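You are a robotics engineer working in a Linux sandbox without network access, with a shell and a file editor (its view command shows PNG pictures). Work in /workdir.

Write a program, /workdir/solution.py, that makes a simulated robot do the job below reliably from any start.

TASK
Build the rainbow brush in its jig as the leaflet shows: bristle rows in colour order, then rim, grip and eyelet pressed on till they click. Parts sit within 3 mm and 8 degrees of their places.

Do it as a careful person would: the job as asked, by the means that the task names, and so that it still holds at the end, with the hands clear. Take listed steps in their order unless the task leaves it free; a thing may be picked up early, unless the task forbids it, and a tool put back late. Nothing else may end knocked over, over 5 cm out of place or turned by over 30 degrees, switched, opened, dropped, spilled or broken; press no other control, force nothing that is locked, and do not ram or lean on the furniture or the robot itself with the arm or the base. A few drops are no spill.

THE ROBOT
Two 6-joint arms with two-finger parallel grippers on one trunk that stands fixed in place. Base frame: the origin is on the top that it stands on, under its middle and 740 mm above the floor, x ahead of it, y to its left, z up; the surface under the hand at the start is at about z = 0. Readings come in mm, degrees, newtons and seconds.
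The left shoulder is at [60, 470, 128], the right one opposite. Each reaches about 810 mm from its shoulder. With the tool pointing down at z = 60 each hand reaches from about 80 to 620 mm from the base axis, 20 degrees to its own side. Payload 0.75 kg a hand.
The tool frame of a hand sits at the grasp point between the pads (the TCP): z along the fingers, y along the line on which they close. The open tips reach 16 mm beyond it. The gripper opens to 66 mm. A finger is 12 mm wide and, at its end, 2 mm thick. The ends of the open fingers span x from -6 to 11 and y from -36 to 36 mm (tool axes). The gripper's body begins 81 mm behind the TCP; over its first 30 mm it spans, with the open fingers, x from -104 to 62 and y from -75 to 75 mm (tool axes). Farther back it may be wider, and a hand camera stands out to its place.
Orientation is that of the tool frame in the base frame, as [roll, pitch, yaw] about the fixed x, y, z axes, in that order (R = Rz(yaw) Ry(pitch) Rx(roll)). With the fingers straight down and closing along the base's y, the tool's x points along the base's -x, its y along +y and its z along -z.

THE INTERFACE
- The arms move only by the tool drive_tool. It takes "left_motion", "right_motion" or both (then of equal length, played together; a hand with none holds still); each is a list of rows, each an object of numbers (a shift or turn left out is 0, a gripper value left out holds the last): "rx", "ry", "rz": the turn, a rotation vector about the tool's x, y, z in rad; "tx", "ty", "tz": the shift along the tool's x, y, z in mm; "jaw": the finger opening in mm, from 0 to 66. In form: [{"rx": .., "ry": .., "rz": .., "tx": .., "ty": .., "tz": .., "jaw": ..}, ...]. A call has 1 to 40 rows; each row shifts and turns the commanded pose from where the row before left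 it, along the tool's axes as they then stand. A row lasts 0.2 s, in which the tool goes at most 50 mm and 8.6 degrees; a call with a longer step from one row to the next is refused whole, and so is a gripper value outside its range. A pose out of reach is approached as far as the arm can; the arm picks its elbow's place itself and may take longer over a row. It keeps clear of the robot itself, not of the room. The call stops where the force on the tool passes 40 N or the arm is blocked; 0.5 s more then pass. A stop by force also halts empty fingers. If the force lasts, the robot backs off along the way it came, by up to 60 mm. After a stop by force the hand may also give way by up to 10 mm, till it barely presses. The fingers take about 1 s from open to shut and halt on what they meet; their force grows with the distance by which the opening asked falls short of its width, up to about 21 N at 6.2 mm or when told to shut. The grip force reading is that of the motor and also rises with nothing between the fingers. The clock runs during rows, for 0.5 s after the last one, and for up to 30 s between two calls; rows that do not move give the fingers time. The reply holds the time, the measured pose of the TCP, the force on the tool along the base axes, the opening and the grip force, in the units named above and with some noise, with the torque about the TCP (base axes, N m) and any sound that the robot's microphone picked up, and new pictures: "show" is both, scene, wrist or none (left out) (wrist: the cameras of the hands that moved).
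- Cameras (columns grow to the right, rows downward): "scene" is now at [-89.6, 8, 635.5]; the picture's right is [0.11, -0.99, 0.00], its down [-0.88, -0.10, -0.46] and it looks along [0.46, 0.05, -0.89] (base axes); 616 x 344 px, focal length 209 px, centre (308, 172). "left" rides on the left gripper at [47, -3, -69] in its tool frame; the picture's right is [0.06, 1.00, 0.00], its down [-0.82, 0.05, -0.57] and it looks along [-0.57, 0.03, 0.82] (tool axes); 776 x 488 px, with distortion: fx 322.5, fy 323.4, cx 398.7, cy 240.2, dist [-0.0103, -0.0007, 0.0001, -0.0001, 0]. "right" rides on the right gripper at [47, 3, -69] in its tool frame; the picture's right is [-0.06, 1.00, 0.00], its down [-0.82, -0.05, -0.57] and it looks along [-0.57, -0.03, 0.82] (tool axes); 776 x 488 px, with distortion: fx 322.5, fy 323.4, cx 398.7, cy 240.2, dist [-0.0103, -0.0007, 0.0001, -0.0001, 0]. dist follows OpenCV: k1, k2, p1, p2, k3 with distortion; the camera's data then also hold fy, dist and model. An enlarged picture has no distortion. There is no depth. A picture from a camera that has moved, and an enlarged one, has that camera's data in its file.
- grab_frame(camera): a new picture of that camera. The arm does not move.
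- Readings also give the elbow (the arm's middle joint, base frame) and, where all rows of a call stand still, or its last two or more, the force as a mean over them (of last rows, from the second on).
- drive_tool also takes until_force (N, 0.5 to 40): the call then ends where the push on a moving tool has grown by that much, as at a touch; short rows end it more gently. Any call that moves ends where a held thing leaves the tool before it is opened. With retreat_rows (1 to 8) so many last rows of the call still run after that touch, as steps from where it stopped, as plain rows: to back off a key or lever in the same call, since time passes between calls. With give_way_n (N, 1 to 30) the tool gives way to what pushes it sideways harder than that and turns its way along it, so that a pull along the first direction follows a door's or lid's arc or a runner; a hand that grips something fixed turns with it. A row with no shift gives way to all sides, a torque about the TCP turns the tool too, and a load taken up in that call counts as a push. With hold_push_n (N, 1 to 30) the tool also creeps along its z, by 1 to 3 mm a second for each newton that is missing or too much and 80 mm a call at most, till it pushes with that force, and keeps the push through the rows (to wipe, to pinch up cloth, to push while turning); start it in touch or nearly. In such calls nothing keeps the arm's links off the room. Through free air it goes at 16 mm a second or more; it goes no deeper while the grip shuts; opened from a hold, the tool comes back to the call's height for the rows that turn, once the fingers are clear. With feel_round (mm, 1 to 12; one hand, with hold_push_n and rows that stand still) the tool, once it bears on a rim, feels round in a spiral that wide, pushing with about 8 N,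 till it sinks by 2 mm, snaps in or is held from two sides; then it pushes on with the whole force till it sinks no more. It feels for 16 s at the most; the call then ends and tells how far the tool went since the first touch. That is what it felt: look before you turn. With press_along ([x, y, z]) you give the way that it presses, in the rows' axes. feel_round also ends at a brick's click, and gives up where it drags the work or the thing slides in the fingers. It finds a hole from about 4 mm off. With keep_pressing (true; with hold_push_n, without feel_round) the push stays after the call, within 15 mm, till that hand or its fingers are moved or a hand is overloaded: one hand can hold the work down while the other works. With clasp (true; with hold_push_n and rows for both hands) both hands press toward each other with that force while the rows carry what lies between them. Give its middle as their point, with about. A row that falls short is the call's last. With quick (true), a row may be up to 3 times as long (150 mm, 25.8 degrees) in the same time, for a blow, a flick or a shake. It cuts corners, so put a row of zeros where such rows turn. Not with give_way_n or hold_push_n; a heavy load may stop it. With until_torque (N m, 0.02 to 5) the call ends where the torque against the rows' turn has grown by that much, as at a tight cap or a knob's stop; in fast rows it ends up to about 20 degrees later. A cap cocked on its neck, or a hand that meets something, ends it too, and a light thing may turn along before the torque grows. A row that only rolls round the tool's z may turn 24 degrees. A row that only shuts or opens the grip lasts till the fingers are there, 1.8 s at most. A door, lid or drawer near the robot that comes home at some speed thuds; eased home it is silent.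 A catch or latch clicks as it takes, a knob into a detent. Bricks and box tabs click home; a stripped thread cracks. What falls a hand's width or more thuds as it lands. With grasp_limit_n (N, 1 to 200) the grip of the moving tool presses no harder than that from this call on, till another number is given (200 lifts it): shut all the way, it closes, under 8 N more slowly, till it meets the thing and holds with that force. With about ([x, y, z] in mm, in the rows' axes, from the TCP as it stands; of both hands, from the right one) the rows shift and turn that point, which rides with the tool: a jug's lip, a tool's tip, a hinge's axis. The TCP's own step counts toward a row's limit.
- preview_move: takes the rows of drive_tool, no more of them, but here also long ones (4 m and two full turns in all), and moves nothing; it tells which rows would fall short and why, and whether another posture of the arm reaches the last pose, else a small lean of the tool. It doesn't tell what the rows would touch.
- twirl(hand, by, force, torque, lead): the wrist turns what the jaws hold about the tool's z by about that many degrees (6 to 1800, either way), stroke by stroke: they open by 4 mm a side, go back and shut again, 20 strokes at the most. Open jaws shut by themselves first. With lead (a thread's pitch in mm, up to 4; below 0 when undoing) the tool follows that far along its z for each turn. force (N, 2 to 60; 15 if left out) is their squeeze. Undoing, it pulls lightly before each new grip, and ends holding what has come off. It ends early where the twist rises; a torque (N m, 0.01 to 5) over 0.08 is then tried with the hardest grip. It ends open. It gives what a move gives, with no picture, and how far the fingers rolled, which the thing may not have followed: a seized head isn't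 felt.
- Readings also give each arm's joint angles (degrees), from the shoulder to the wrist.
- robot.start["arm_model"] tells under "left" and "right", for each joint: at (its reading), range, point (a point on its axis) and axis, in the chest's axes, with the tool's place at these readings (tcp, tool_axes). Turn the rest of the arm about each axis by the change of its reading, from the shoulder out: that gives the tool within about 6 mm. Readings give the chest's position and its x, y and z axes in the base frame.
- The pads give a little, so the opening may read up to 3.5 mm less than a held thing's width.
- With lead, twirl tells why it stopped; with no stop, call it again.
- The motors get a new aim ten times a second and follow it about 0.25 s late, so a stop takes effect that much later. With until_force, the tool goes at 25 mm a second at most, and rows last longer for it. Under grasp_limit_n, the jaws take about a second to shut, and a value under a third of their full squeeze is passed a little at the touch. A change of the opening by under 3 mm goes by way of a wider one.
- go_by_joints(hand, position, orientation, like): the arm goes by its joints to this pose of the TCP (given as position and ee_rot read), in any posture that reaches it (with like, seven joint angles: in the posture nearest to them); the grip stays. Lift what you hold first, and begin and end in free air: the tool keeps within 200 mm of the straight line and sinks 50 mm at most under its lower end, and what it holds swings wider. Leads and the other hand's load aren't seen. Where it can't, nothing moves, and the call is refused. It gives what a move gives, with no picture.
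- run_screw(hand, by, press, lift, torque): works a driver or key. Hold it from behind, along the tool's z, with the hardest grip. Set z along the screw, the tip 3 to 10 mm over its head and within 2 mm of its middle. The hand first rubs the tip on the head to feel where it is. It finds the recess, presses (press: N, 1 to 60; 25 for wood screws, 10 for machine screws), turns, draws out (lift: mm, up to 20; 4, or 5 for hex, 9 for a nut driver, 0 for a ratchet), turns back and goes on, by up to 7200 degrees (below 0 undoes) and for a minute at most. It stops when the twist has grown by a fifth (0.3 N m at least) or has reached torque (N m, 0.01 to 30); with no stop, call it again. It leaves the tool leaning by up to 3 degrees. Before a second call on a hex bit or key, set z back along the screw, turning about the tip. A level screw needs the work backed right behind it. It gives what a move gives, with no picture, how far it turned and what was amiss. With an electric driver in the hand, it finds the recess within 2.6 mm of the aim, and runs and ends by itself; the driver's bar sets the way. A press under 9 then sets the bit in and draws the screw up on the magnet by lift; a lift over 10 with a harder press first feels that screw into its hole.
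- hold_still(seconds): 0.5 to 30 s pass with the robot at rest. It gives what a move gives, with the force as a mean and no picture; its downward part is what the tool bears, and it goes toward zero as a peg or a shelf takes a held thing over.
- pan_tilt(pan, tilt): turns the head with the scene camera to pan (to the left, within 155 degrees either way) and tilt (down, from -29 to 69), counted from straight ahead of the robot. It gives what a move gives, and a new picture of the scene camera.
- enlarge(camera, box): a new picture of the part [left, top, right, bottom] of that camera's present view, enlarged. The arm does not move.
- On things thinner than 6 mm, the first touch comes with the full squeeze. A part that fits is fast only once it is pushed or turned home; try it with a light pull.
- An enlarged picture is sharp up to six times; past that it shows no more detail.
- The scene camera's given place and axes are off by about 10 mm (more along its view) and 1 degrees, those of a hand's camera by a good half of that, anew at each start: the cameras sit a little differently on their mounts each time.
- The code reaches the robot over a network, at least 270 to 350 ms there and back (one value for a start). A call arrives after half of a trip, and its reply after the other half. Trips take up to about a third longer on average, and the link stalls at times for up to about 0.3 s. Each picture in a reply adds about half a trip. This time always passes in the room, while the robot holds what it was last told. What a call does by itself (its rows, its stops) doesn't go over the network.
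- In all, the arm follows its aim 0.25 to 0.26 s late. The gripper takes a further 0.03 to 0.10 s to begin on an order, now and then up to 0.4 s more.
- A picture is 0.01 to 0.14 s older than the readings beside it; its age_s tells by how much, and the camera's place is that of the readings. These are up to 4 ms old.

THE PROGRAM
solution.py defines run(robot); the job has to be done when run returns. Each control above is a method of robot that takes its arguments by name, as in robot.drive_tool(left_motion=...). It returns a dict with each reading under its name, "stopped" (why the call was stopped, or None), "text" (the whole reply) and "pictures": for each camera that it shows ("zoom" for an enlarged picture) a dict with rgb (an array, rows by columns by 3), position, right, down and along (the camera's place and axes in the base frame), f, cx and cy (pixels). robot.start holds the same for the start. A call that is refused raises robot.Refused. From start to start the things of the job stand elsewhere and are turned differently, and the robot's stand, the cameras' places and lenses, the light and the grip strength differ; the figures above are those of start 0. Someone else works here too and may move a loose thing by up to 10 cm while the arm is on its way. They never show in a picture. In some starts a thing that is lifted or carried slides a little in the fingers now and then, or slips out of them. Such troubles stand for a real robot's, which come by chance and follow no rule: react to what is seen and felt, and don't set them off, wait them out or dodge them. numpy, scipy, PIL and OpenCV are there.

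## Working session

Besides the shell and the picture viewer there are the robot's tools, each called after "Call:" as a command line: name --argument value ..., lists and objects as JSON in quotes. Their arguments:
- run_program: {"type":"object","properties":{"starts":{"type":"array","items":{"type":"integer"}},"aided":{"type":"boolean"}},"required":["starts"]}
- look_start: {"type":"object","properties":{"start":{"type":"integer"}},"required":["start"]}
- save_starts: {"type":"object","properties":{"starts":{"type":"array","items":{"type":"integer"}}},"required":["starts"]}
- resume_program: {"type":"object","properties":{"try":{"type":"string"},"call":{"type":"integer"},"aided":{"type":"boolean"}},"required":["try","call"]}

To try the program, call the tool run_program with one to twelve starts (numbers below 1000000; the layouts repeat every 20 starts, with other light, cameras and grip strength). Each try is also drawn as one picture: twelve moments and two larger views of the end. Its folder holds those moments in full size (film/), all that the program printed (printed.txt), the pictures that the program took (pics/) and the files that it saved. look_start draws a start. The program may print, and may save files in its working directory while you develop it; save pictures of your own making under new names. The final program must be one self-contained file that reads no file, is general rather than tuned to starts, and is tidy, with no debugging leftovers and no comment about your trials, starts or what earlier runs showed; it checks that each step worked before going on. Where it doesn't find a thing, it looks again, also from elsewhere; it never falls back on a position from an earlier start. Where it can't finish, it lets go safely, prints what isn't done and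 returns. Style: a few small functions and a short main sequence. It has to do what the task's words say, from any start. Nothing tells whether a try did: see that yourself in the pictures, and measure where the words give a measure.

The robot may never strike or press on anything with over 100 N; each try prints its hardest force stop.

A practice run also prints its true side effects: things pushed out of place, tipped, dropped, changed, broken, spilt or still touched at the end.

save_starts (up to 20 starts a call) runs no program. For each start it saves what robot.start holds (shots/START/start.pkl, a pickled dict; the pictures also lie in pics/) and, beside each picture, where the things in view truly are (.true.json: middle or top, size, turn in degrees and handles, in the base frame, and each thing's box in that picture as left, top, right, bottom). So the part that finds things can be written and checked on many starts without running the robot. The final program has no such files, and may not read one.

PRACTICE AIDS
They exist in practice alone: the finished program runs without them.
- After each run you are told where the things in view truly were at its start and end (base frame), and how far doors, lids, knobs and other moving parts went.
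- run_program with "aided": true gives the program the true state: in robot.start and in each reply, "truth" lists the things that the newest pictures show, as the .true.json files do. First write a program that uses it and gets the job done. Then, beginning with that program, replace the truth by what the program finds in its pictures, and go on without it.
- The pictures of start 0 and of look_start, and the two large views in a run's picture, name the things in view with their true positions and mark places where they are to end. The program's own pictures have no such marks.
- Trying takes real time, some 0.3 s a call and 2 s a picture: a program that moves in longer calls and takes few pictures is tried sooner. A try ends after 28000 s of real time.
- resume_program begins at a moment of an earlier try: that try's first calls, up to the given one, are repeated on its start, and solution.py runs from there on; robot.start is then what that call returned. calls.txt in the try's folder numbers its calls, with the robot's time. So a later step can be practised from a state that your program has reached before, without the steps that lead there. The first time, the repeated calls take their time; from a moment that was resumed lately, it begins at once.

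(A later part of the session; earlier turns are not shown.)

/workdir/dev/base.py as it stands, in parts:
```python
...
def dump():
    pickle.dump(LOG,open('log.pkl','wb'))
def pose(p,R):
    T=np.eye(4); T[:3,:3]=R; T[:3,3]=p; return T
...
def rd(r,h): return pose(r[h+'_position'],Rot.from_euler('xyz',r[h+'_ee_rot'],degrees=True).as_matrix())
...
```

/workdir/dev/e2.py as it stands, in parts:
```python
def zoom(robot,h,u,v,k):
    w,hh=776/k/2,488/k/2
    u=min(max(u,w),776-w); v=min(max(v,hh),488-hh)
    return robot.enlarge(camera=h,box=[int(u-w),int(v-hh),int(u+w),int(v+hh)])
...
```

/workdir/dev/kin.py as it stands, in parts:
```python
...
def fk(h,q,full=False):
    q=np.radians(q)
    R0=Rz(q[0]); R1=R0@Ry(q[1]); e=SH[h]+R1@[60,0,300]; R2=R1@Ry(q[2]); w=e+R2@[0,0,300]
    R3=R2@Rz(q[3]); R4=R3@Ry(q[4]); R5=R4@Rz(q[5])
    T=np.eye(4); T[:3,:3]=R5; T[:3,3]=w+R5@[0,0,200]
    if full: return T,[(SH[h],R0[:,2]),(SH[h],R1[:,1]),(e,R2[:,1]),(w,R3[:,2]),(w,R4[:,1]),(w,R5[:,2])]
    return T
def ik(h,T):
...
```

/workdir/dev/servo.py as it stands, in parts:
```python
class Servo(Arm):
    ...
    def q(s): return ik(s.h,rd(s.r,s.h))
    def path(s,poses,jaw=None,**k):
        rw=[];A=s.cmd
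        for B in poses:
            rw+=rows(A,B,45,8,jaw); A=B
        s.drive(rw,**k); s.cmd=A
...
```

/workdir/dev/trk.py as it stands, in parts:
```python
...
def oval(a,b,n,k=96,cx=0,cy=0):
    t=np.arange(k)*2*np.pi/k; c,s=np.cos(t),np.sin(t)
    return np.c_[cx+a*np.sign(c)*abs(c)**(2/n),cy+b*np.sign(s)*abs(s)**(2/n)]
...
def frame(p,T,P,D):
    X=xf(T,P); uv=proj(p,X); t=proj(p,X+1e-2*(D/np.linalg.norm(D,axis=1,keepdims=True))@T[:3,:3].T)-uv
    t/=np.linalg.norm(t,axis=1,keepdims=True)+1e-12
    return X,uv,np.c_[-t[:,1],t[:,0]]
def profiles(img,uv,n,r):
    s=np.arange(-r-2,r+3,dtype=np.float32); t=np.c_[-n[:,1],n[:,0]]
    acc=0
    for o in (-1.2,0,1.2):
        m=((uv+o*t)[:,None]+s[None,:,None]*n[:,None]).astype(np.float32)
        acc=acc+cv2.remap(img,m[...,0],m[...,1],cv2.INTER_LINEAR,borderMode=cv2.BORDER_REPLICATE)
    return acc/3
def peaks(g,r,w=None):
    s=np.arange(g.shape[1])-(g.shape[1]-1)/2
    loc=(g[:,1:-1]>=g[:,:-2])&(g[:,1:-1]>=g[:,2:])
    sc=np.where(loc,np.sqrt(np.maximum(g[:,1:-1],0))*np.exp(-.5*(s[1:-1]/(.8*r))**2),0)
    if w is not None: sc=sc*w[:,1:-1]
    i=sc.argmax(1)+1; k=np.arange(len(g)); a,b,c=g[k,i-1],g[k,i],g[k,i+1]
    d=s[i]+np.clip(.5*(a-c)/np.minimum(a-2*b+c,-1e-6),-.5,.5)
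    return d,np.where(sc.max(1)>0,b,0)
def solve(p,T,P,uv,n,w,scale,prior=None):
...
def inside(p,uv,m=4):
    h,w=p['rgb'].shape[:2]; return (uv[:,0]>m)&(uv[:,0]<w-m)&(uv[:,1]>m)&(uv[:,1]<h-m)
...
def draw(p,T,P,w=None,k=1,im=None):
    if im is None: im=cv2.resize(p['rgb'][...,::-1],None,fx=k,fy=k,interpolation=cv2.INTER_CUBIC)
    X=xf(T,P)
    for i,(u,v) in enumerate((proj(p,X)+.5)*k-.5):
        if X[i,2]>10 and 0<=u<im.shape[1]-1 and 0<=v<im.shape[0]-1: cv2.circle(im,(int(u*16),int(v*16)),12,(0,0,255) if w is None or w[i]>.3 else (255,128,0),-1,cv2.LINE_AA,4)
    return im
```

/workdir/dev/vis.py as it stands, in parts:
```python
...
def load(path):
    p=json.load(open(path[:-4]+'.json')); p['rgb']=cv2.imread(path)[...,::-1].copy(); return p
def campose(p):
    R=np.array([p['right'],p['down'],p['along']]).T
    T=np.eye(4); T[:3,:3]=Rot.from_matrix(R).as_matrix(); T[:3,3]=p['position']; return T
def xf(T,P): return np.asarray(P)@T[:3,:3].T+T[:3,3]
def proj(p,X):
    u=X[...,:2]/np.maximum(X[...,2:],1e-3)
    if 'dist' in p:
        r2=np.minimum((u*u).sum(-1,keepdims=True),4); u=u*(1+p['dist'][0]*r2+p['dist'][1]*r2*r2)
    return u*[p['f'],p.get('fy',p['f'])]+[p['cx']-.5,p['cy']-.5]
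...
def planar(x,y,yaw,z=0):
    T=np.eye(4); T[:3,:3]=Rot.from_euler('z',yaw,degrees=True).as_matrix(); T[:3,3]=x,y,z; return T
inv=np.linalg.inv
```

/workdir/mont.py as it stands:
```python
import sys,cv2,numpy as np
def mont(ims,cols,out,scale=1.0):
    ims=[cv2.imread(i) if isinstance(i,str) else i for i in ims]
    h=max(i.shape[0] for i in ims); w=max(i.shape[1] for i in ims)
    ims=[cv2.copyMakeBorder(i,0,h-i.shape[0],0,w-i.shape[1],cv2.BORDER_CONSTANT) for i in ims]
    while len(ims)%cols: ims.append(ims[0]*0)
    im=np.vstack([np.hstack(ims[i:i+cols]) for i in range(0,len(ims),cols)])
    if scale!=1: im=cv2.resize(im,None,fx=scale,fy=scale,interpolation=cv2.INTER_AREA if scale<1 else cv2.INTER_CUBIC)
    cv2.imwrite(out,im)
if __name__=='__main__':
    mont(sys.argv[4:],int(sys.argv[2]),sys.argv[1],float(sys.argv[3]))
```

View /workdir/v/a.png

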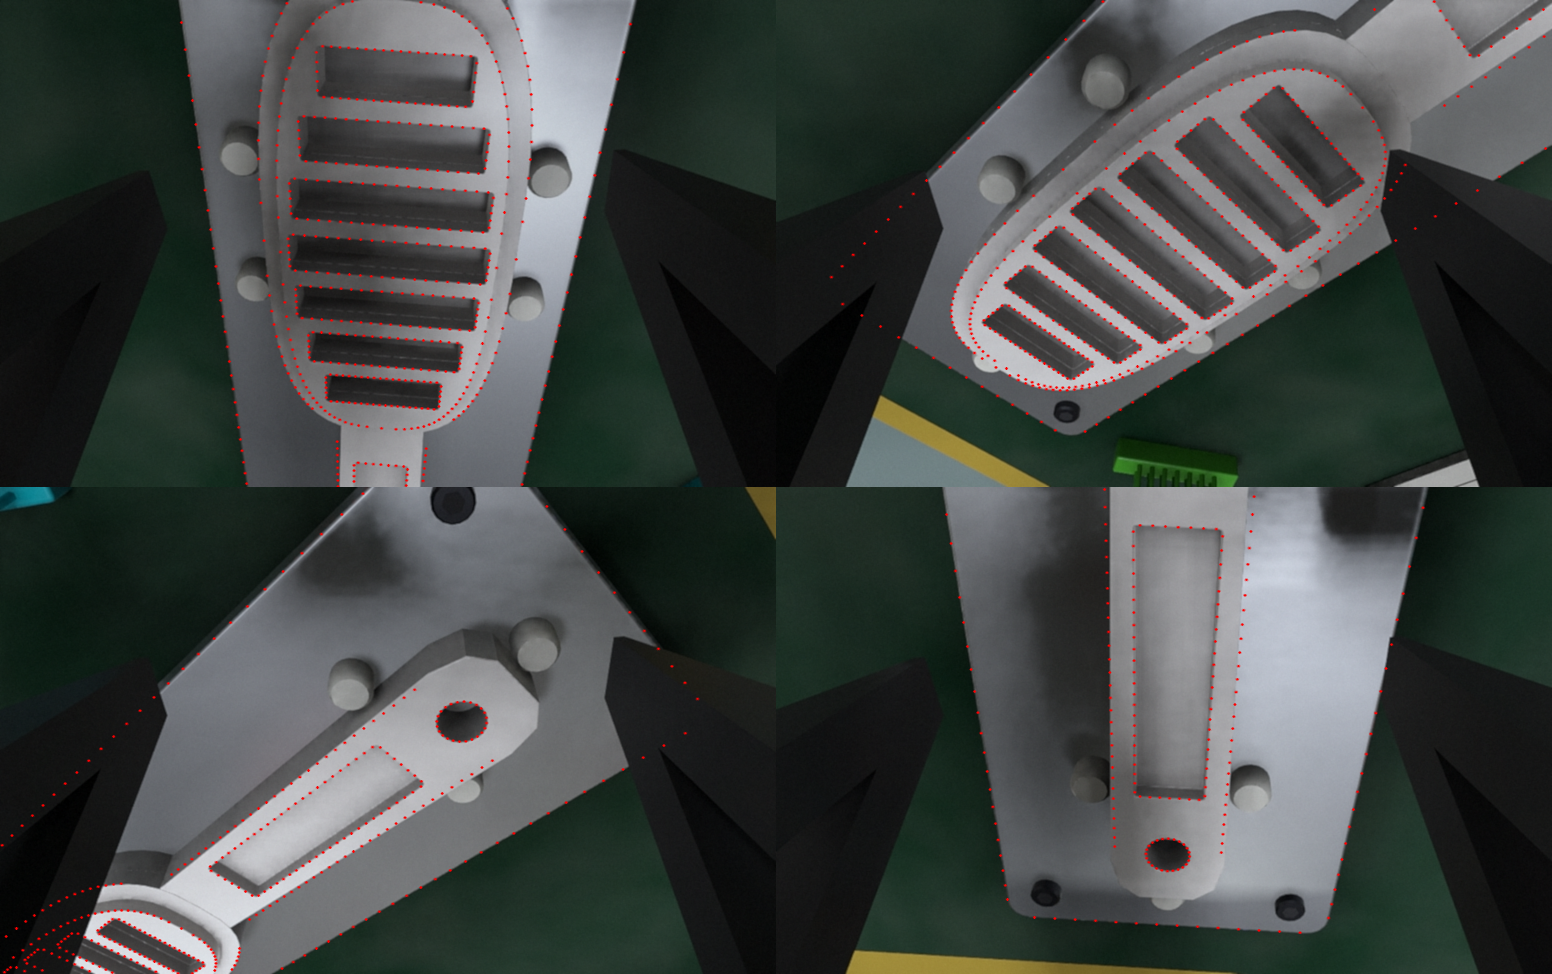

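```bash
cd /workdir; P=runs/007_start0/pics; python3 - <<'EOF'
import cv2,numpy as np
from mont import mont
P='runs/007_start0/pics/'
def c(f,x0,y0,w,h,k,g=1.8):
    im=cv2.imread(P+f)[y0:y0+h,x0:x0+w]; im=cv2.resize(im,None,fx=k,fy=k,interpolation=cv2.INTER_CUBIC); return np.clip(im*g,0,255).astype(np.uint8)
mont([c('271_zoom.png',230,120,300,230,2.6),c('268_zoom.png',230,110,300,280,2.2),c('287_zoom.png',260,150,220,200,3),c('302_zoom.png',220,50,350,290,2.2,1)],2,'v/a.png')
EOF
```

```text
(no output)
```

View /workdir/v/a.png

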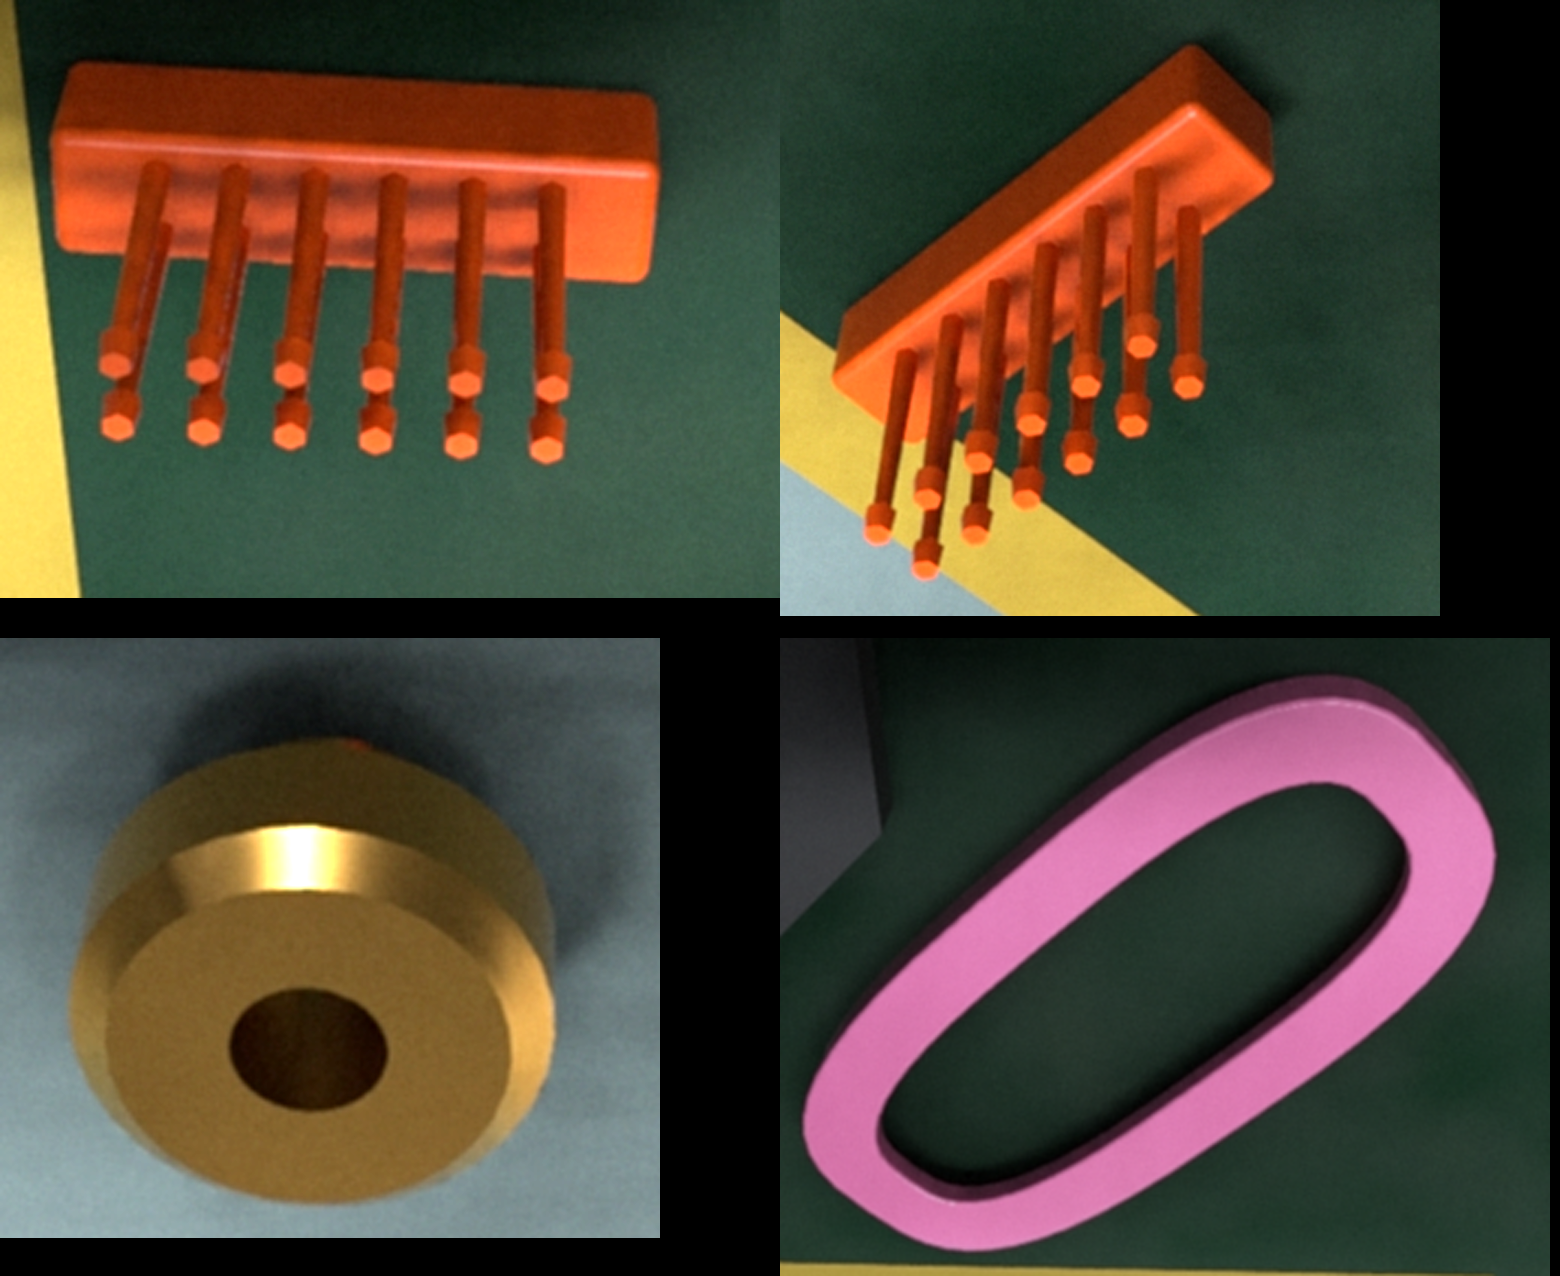

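```bash
cd /workdir; cat > dev/col.py <<'EOF'
import sys,glob,pickle; sys.path.insert(0,'dev'); sys.path.insert(0,'.')
from vis import *; from mont import mont
np.set_printoptions(suppress=True,linewidth=200,precision=2)
tiles={}
for s in range(20):
    for c in ('left','right'):
        p=load(f'shots/{s}/pics/000_{c}.png')
        for t in json.load(open(f'shots/{s}/pics/000_{c}.true.json'))['things']:
            if 'box' in t and t['name'] not in('leaflet','brush body','eyelet stand'):
                b=t['box']; u,v=(b[0]+b[2])//2,(b[1]+b[3])//2
                if 36<u<740 and 36<v<452 :
                    tiles.setdefault(t['name'],[]).append(p['rgb'][v-36:v+36,u-36:u+36,::-1].copy())
rows=[]
for n in sorted(tiles):
    a=tiles[n][:22]; a+= [a[0]*0]*(22-len(a)); rows+=a
mont(rows,22,'v/a.png',1.15)
EOF
python3 dev/col.py
```

```text
(no output)
```

View /workdir/v/a.png

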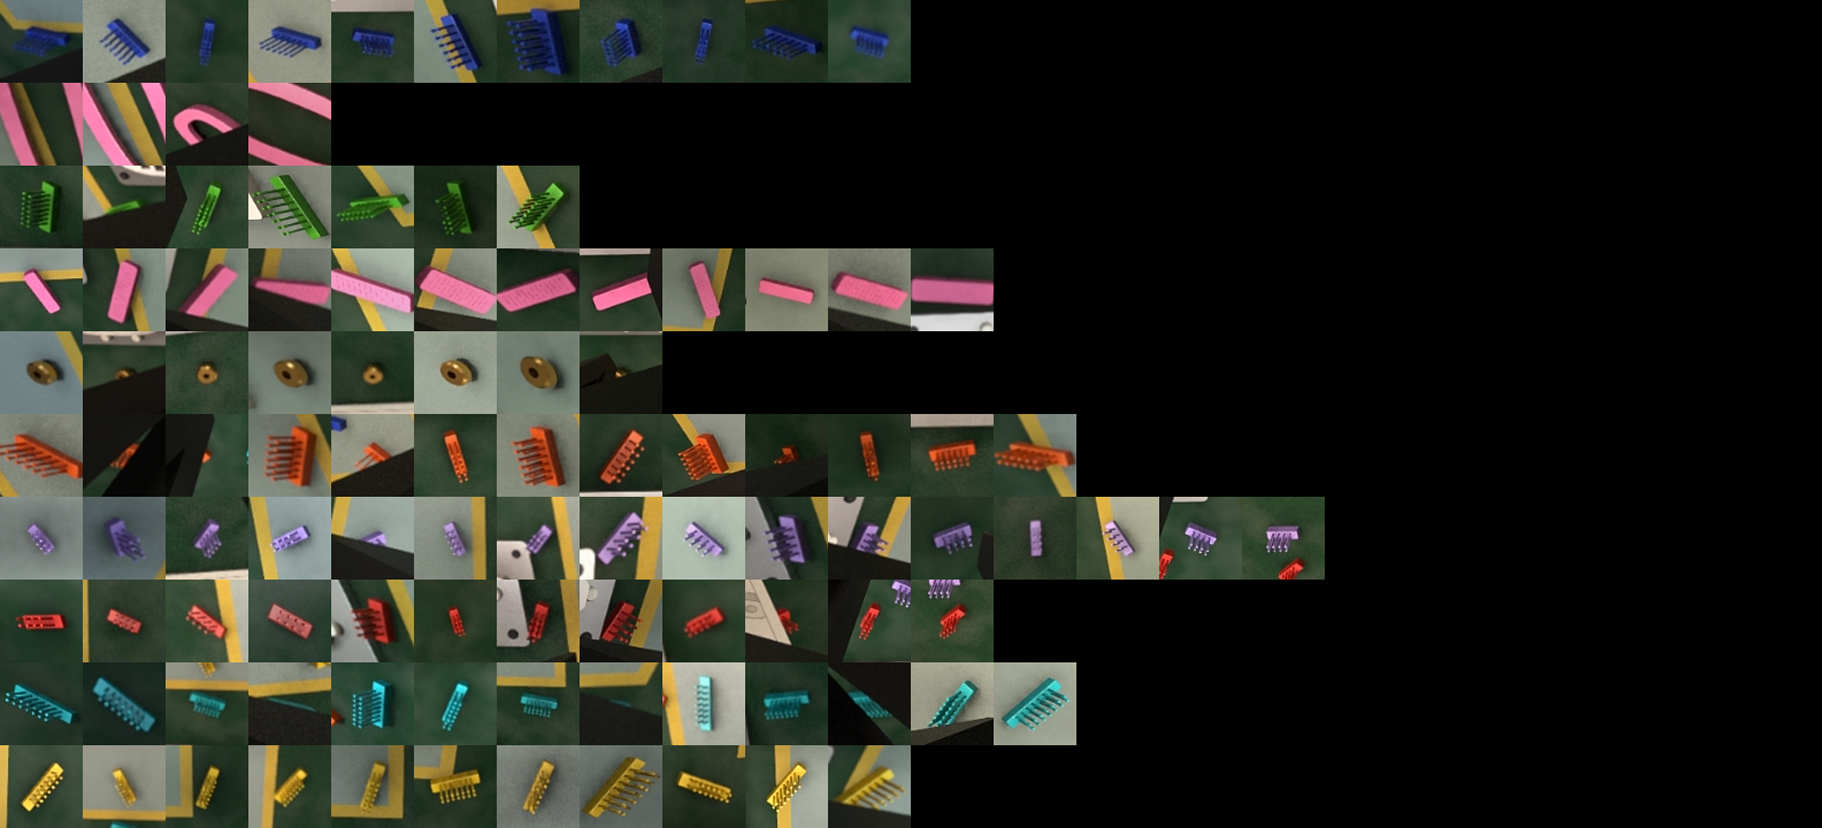

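```bash
cd /workdir; cat > dev/prt.py <<'EOF'
from trk import *
def ring(r,z,k=24,cx=0,cy=0,ph=0):
    t=np.arange(k)*2*np.pi/k+ph; return np.c_[cx+r*np.cos(t),cy+r*np.sin(t),np.full(k,z)]
def rbox(w,l,h,r,z0=0):
    d=np.array([(i,j,k) for i in (0,1,2) for j in (0,1,2) for k in (0,1,2) if i+j+k],float); d/=np.linalg.norm(d,axis=1,keepdims=True)
    d=np.unique(d.round(6),axis=0)
    return np.vstack([np.array(s)*(np.array([w,l,h])/2-r+r*d) for s in [(i,j,k) for i in(1,-1) for j in(1,-1) for k in(1,-1)]])+[0,0,z0+h/2]
RP=dict(w=9,h=9,r=.8,bx=2.2,bp=5,r0=.95,r1=.7,zc=25.8,c0=1.15,c1=.95,H=28,dl=0)
def row(m,L,nb):
    S=[rbox(m['w'],L+m['dl'],m['h'],m['r'])]
    for x in (-m['bx'],m['bx']):
        for y in (np.arange(nb)-(nb-1)/2)*m['bp']:
            S.append(np.vstack([ring(m['r0'],m['h']-.3,6,x,y),ring(m['r1'],m['zc'],6,x,y)]))
            S.append(np.vstack([ring(m['c0'],m['zc'],6,x,y),ring(m['c1'],m['H'],6,x,y)]))
    return S
EP=dict(R=9,z0=6,z1=12.5,Rt=7.5,H=14,rs=5,rh=3)
def eyelet(m):
    return [np.vstack([ring(m['R'],m['z0'],32),ring(m['R'],m['z1'],32),ring(m['Rt'],m['H'],32)]),np.vstack([ring(m['rs'],0),ring(m['rs'],m['z0'])])]
MP=dict(a=62,b=29,n=3,ai=52,bi=19,ni=3,H=9,zi=4,ch=.6)
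def rim(m,k=48):
    o=oval(m['a'],m['b'],m['n'],k); o2=oval(m['a']-m['ch'],m['b']-m['ch'],m['n'],k); i=oval(m['ai'],m['bi'],m['ni'],k)
    sec=np.stack([np.c_[o,np.zeros(k)],np.c_[o,np.full(k,m['H']-m['ch'])],np.c_[o2,np.full(k,m['H'])],np.c_[i,np.full(k,m['H'])],np.c_[i,np.full(k,m['zi'])]],1)
    return [np.vstack([sec[j-1],sec[j]]) for j in range(k)]
def hulls(p,T,S):
    out=[]
    for V in S:
        uv=proj(p,xf(T,V)).astype(np.float32); i=cv2.convexHull(uv,returnPoints=False).ravel(); out.append((i,uv[i]))
    return out
def paint(p,H):
    m=np.zeros(p['rgb'].shape[:2],np.uint8)
    for i,uv in H: cv2.fillConvexPoly(m,np.clip(uv*16,-1e6,1e6).round().astype(np.int32),1,cv2.LINE_8,4)
    return m
def at(m,uv):
    return m[np.clip(uv[:,1].round().astype(int),0,m.shape[0]-1),np.clip(uv[:,0].round().astype(int),0,m.shape[1]-1)]
def silhouette(p,T,S,step=4):
    H=hulls(p,T,S); m=paint(p,H); I=[];F=[];off=0
    for V,(i,uv) in zip(S,H):
        d=np.linalg.norm(np.roll(uv,-1,0)-uv,axis=1); c=np.r_[0,np.cumsum(d)]; s=np.arange(step/2,c[-1],step)
        k=np.searchsorted(c,s,'right')-1; I.append(np.c_[i[k],np.roll(i,-1)[k]]+off); F.append((s-c[k])/d[k]); off+=len(V)
    I=np.vstack(I); F=np.concatenate(F)[:,None]; V=np.vstack(S); P=V[I[:,0]]*(1-F)+V[I[:,1]]*F; D=V[I[:,0]]-V[I[:,1]]
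    X,uv,n=frame(p,T,P,D)
    k=(at(m,uv+1.6*n)==0)&(at(m,uv+3.5*n)==0)&inside(p,uv)
    return I[k],F[k],P[k],D[k]
def like(rgb,hue,tol,smin):
    hsv=cv2.cvtColor(rgb.astype(np.float32)/255,cv2.COLOR_RGB2HSV)
    dh=abs((hsv[...,0]-hue+180)%360-180)
    return np.clip(2-dh/tol*1.0,0,1)*np.clip((hsv[...,1]-smin)/.12,0,1)
def colimg(p,hue,tol,smin):
    c=cv2.GaussianBlur(p['rgb'].astype(np.float32),(0,0),.7); return np.dstack([c,like(c,hue,tol,smin)])
def measure_part(p,img,T,P,D,r):
    X,uv,n=frame(p,T,P,D)
    pr=profiles(img,uv,n,r+1); g=np.linalg.norm(pr[:,3:-1,:3]-pr[:,1:-3,:3],axis=2); L=pr[...,3]
    d,st=peaks(g,r,(.15+L[:,:-4])*(1-.75*L[:,4:]))
    return uv+d[:,None]*n,n,np.clip((st-2)/8,0,1)
def blob_init(p,img,T,S):
    m=(img[...,3]>.5).astype(np.uint8); m=cv2.morphologyEx(m,cv2.MORPH_OPEN,np.ones((3,3))); k,lab,st,cen=cv2.connectedComponentsWithStats(m)
    c=proj(p,xf(T,np.vstack(S).mean(0))); i=1+np.argmax(st[1:,4]*np.exp(-(np.linalg.norm(cen[1:]-c,axis=1)/80)**2))
    for _ in range(3):
        M=cv2.moments(paint(p,hulls(p,T,S))); d=cen[i]-[M['m10']/M['m00'],M['m01']/M['m00']]; T=T.copy(); T[:2,3]+=d*T[2,3]/p['f']
    return T
EOF
cat > dev/cal2.py <<'EOF'
import sys,glob,pickle; sys.path.insert(0,'dev'); sys.path.insert(0,'.')
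from prt import *; from mont import mont
from scipy.optimize import least_squares
np.set_printoptions(suppress=True,linewidth=200,precision=2)
files=sorted(glob.glob('runs/007_start0/pics/*zoom.png'))[10:]
def calib(items,m,keys):
    V=[]
    for f,W,mk,col in items:
        p=load(f); img=colimg(p,*col); T=inv(campose(p))@W; S=mk(m); T=blob_init(p,img,T,S)
        for r in (12,12,8,8,6,4,3,3):
            I,F,P,D=silhouette(p,T,S); uv,n,w=measure_part(p,img,T,P,D,r); T,res=solve(p,T,P,uv,n,w,r/3)
        V.append([p,img,T,mk,W])
    for it in range(5):
        M=[]
        for p,img,T,mk,W in V:
            I,F,P,D=silhouette(p,T,mk(m),3); M.append((I,F,*measure_part(p,img,T,P,D,(6,5,4,3,3)[it])))
        def poses(x): 
            out=[]
            for i,v in enumerate(V):
                U=np.eye(4); y=x[len(keys)+6*i:][:6]; U[:3,:3]=Rot.from_rotvec(y[3:]/100).as_matrix(); U[:3,3]=y[:3]; out.append(v[2]@U)
            return out
        def f(x):
            mm={**m,**dict(zip(keys,x))}; out=[(x-x0)*.05]; cache={}
            for v,T,(I,F,uv,n,w) in zip(V,poses(x),M):
                if v[3] not in cache: cache[v[3]]=np.vstack(v[3](mm))
                X=cache[v[3]]; P=X[I[:,0]]*(1-F)+X[I[:,1]]*F; out.append(((uv-proj(v[0],xf(T,P)))*n).sum(1)*w)
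            return np.concatenate(out)
        x0=np.r_[[m[k] for k in keys],np.zeros(6*len(V))]
        s=least_squares(f,x0,loss='cauchy',f_scale=.6,max_nfev=8)
        m.update(zip(keys,s.x))
        for v,T in zip(V,poses(s.x)): v[2]=T
    print({k:round(float(v),2) for k,v in m.items()},np.median(abs(s.fun)))
    ims=[]
    for p,img,T,mk,W in V:
        E=W@inv(T)@inv(campose(p)); print((W@inv(T))[:3,3]-p['position'],Rot.from_matrix(E[:3,:3]).as_rotvec(degrees=True))
        I,F,P,D=silhouette(p,T,mk(m),3); q=dict(p); q['rgb']=np.clip(p['rgb']*1.6,0,255).astype(np.uint8); ims.append(draw(q,T,P,k=2)[80:720,400:1160])
    return ims,[(it[0],v[4],v[2]) for it,v in zip(items,V)]
if __name__=='__main__':
    g=lambda m:row(m,44,7); o=lambda m:row(m,37,6)
    a,A=calib([(f,planar(453,-212,-57),g,(105,14,.55)) for f in files[:5]]+[(f,planar(238,-242,178),o,(14,10,.6)) for f in files[5:10]],dict(RP),[k for k in RP if k!='dl'])
    b,B=calib([(f,planar(134,-335,134),rim,(325,14,.2)) for f in files[14:]],dict(MP),['b','n','ai','bi','ni','H','zi'])
    pickle.dump((A,B),open('dev/cal2.pkl','wb'))
    mont([a[0],a[1],a[6],b[0]],2,'v/a.png')
EOF
python3 dev/cal2.py
```

```text
{'w': 9.16, 'h': 9.28, 'r': 1.19, 'bx': 2.19, 'bp': 4.78, 'r0': 1.06, 'r1': 0.76, 'zc': 25.9, 'c0': 1.17, 'c1': 0.95, 'H': 28.11, 'dl': 0.0} 0.17443895656504949
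[-11.76  18.55  -7.92] [-5.81 -3.19  6.17]
[-7.03 -2.69  5.75] [ 0.74 -0.39  6.78]
[-9.89 -2.31 -7.62] [-1.49 -4.21  6.44]
[-21.55  -6.88  -7.01] [ 0.47 -6.34  1.12]
[-18.48  -3.22 -13.37] [ 0.03 -0.89 -5.2 ]
[-3.12  5.78 -5.99] [-1.35 -1.46  6.72]
[-3.03  2.4  -6.09] [-1.71 -1.73  6.71]
[-0.89  0.64 -4.51] [-2.15 -1.95  6.59]
[ 1.76  0.09 -2.87] [-2.04 -2.24  6.7 ]
[ 2.85  1.76 -1.97] [-1.68 -2.46  6.69]
{'a': 62.0, 'b': 28.93, 'n': 2.99, 'ai': 51.18, 'bi': 17.62, 'ni': 3.01, 'H': 8.5, 'zi': 3.7, 'ch': 0.6} 0.06506318389732868
[-0.67  4.29 -6.41] [-0.94 -2.28  5.93]
[-1.39  4.21 -6.97] [-0.65 -2.21  6.01]
[-1.46  4.03 -6.85] [-0.63 -2.15  6.06]
```

View /workdir/v/a.png

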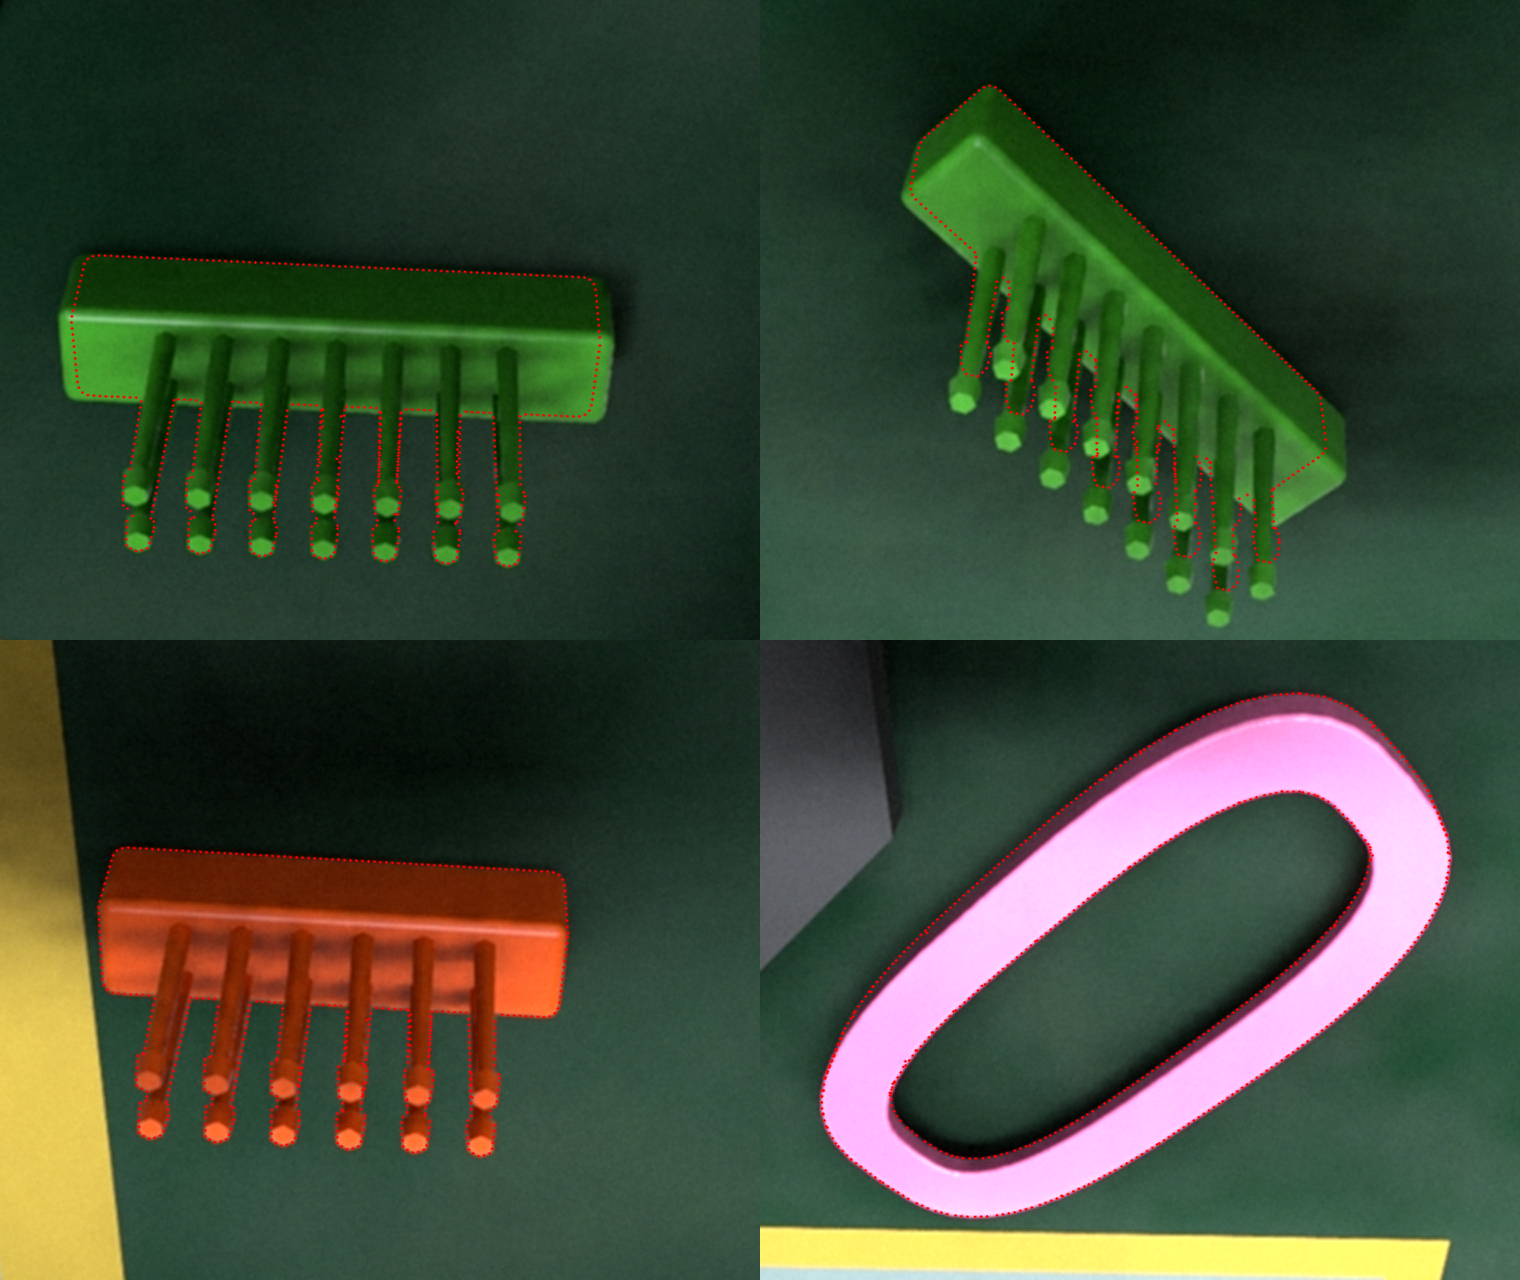

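```bash
cd /workdir; cat > dev/an4.py <<'EOF'
import sys,glob,pickle; sys.path.insert(0,'dev'); sys.path.insert(0,'.')
from vis import *; from kin import *; from base import pose,rd
from scipy.optimize import least_squares
np.set_printoptions(suppress=True,linewidth=200,precision=2)
m,V=pickle.load(open('dev/cal1.pkl','rb')); A,B=pickle.load(open('dev/cal2.pkl','rb'))
J=planar(370,-86,-90)
L=pickle.load(open('runs/007_start0/log.pkl','rb')); r=L[0][2]
M0=inv(rd(r,'right'))@campose(r['pictures']['right']); print(M0)
D=[(f,J,T) for i,(f,T) in enumerate(V) if i not in(19,20)]+A[5:]+B
obs=[]
for f,W,T in D:
    p=load(f); tool=campose(p)@inv(M0); obs.append((ik('right',tool),W@inv(T),f))
def tw(x): return pose(x[:3],Rot.from_rotvec(x[3:6],degrees=True).as_matrix())
def grav(q):
    T,ax=fk('right',q,True); e=ax[2][0]; w=ax[3][0]; s=ax[0][0]
    ms=[((s+e)/2,.8),((e+w)/2,.7),(w+80*T[:3,2],.9)]
    return np.array([sum(m*np.cross(c-p,[0,0,-9.8e-3])@a for c,m in ms[(0,0,1,2,2,2)[j]:]) for j,(p,a) in enumerate(ax)])
def model(x,q,use):
    return fk('right',q+x[6:12]*use[0]+grav(q)*x[12:18]*use[1])@M0@tw(x[:6])
for use in ((0,0),(1,0),(1,1)):
    def f(x,k=.02):
        out=[]
        for q,C,_ in obs:
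            E=model(x,q,use); P=C[:3,3]+150*C[:3,2]
            out.append(np.r_[xf(E@inv(C),P)-P,3*Rot.from_matrix(E[:3,:3]@C[:3,:3].T).as_rotvec(degrees=True)])
        return np.r_[np.ravel(out),x*k]
    s=least_squares(f,np.zeros(18),loss='soft_l1'); R=s.fun[:-18].reshape(-1,6)/[1,1,1,3,3,3]
    print(use,s.x,R.std(0))
for o,r in zip(obs,R): print(o[2][5:8],o[2][-12:],o[0].round(0),r)
EOF
python3 dev/an4.py
```

```text
[[ -0.06  -0.82  -0.57  46.3 ]
 [  1.    -0.05  -0.03   2.67]
 [ -0.    -0.58   0.82 -68.31]
 [  0.     0.     0.     1.  ]]
(0, 0) [ 3.29 -4.01  1.2   0.27  1.41 -6.03  0.    0.    0.    0.    0.    0.    0.    0.    0.    0.    0.    0.  ] [1.74 1.68 1.33 1.23 1.23 0.84]
(1, 0) [ 2.68 -5.48  1.73  0.36  1.22 -2.75  1.25  0.26 -0.44 -2.83  0.01 -0.79  0.    0.    0.    0.    0.    0.  ] [0.57 0.79 0.51 0.36 0.21 0.18]
(1, 1) [ 2.65 -5.17  1.18  0.37  1.23 -2.74  1.24  0.56 -1.03 -2.84 -0.11 -0.79 -0.   -0.03  0.19  0.39 -0.2   0.  ] [0.58 0.78 0.43 0.36 0.2  0.18]
007 214_zoom.png [ 44.  18.  96.  -0.  66. -46.] [ 0.29 -0.16 -0.39 -0.04  0.1   0.09]
007 217_zoom.png [47. 16. 99.  0. 66.  2.] [ 0.3   0.11 -0.43 -0.02  0.09  0.04]
007 221_zoom.png [51. 18. 95. -0. 67. 51.] [ 0.13  0.27 -0.32  0.15  0.16  0.14]
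007 224_zoom.png [52. 23. 87. -0. 70. 97.] [ 0.57  0.34 -0.42  0.1   0.12  0.07]
007 227_zoom.png [ 50.  28.  79.  -0.  73. 141.] [ 0.49  0.13 -0.35  0.19  0.04  0.04]
007 231_zoom.png [ 58.  62.  17.   0. 101. 148.] [-0.22  0.43  0.57  0.27 -0.01  0.04]
007 234_zoom.png [ 60.  49.  43.  -0.  88. 105.] [-0.4  -0.06 -0.26 -0.03 -0.18  0.01]
007 237_zoom.png [59. 40. 59.  0. 82. 60.] [-0.64  0.12 -0.07 -0.   -0.09  0.06]
007 241_zoom.png [57. 35. 67. -0. 78. 12.] [-0.87  0.04 -0.07 -0.04 -0.22  0.03]
007 244_zoom.png [ 54.  38.  63.  -0.  80. -36.] [-0.84 -0.26  0.12 -0.01 -0.07  0.05]
005 065_zoom.png [ 47.  25.  89.   0.  67. -43.] [ 0.17 -0.1  -0.3   0.04  0.01  0.06]
005 068_zoom.png [ 47.  22.  85.   0.  75. -43.] [-0.04 -0.08 -0.53 -0.08  0.02  0.06]
005 070_zoom.png [ 54.  41.  65. -17. 100. -35.] [ 0.02 -0.42  0.1   0.29 -0.17  0.09]
005 073_zoom.png [ 58.  67.  15. -18. 124. -38.] [ 0.07  0.34  0.41  0.14 -0.12  0.18]
005 075_zoom.png [ 54.  41.  64.  -0.  78. -36.] [-0.95  1.97  0.16  1.96  0.8  -0.76]
005 078_zoom.png [ 56.  47.  39. -18. 120. -39.] [-0.01 -0.77 -0.12  0.08  0.11  0.13]
005 080_zoom.png [ 54.  50.  33. -13. 125. -27.] [-0.06 -0.4  -0.11 -0.05  0.13  0.16]
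005 083_zoom.png [ 49.  58.  33. -14. 117. -29.] [-0.29  0.02  0.3   0.03 -0.02  0.15]
005 086_zoom.png [ 44.  34.  74.  -0.  73. -31.] [-0.1   0.5  -0.24  0.04 -0.12  0.14]
005 093_zoom.png [44. 34. 74.  0. 74. 58.] [ 0.45  0.73 -0.38  0.08  0.18  0.  ]
005 096_zoom.png [54. 26. 88.  0. 68. 69.] [-0.1   0.51 -0.04  0.1   0.53  0.12]
007 268_zoom.png [ 59.  -3. 125.  -0.  57. 107.] [ 0.87 -0.54 -0.07  0.09  0.01 -0.22]
007 271_zoom.png [ 59.  -9. 131.   0.  57.  61.] [ 0.68 -0.45  0.25 -0.06 -0.01 -0.22]
007 275_zoom.png [ 53. -11. 135.  -0.  57.  11.] [ 0.41 -0.99  0.21  0.09 -0.08 -0.07]
007 278_zoom.png [ 47. -10. 133.   0.  57. -41.] [ 0.6  -1.56  0.22  0.05 -0.07 -0.17]
007 281_zoom.png [ 44.  -5. 128.  -0.  57. -89.] [ 1.29 -1.42  0.21  0.1   0.08 -0.15]
007 302_zoom.png [ 87. -41. 148.  -0.  73.  88.] [ 0.79 -1.73  0.94  0.13 -0.07 -0.14]
007 305_zoom.png [ 85. -38. 147.   2.  72. 100.] [ 1.03 -1.38  1.13 -0.01  0.1  -0.12]
007 309_zoom.png [ 86. -37. 147.   2.  72.  99.] [ 1.1  -1.33  1.06 -0.02  0.05 -0.15]
```

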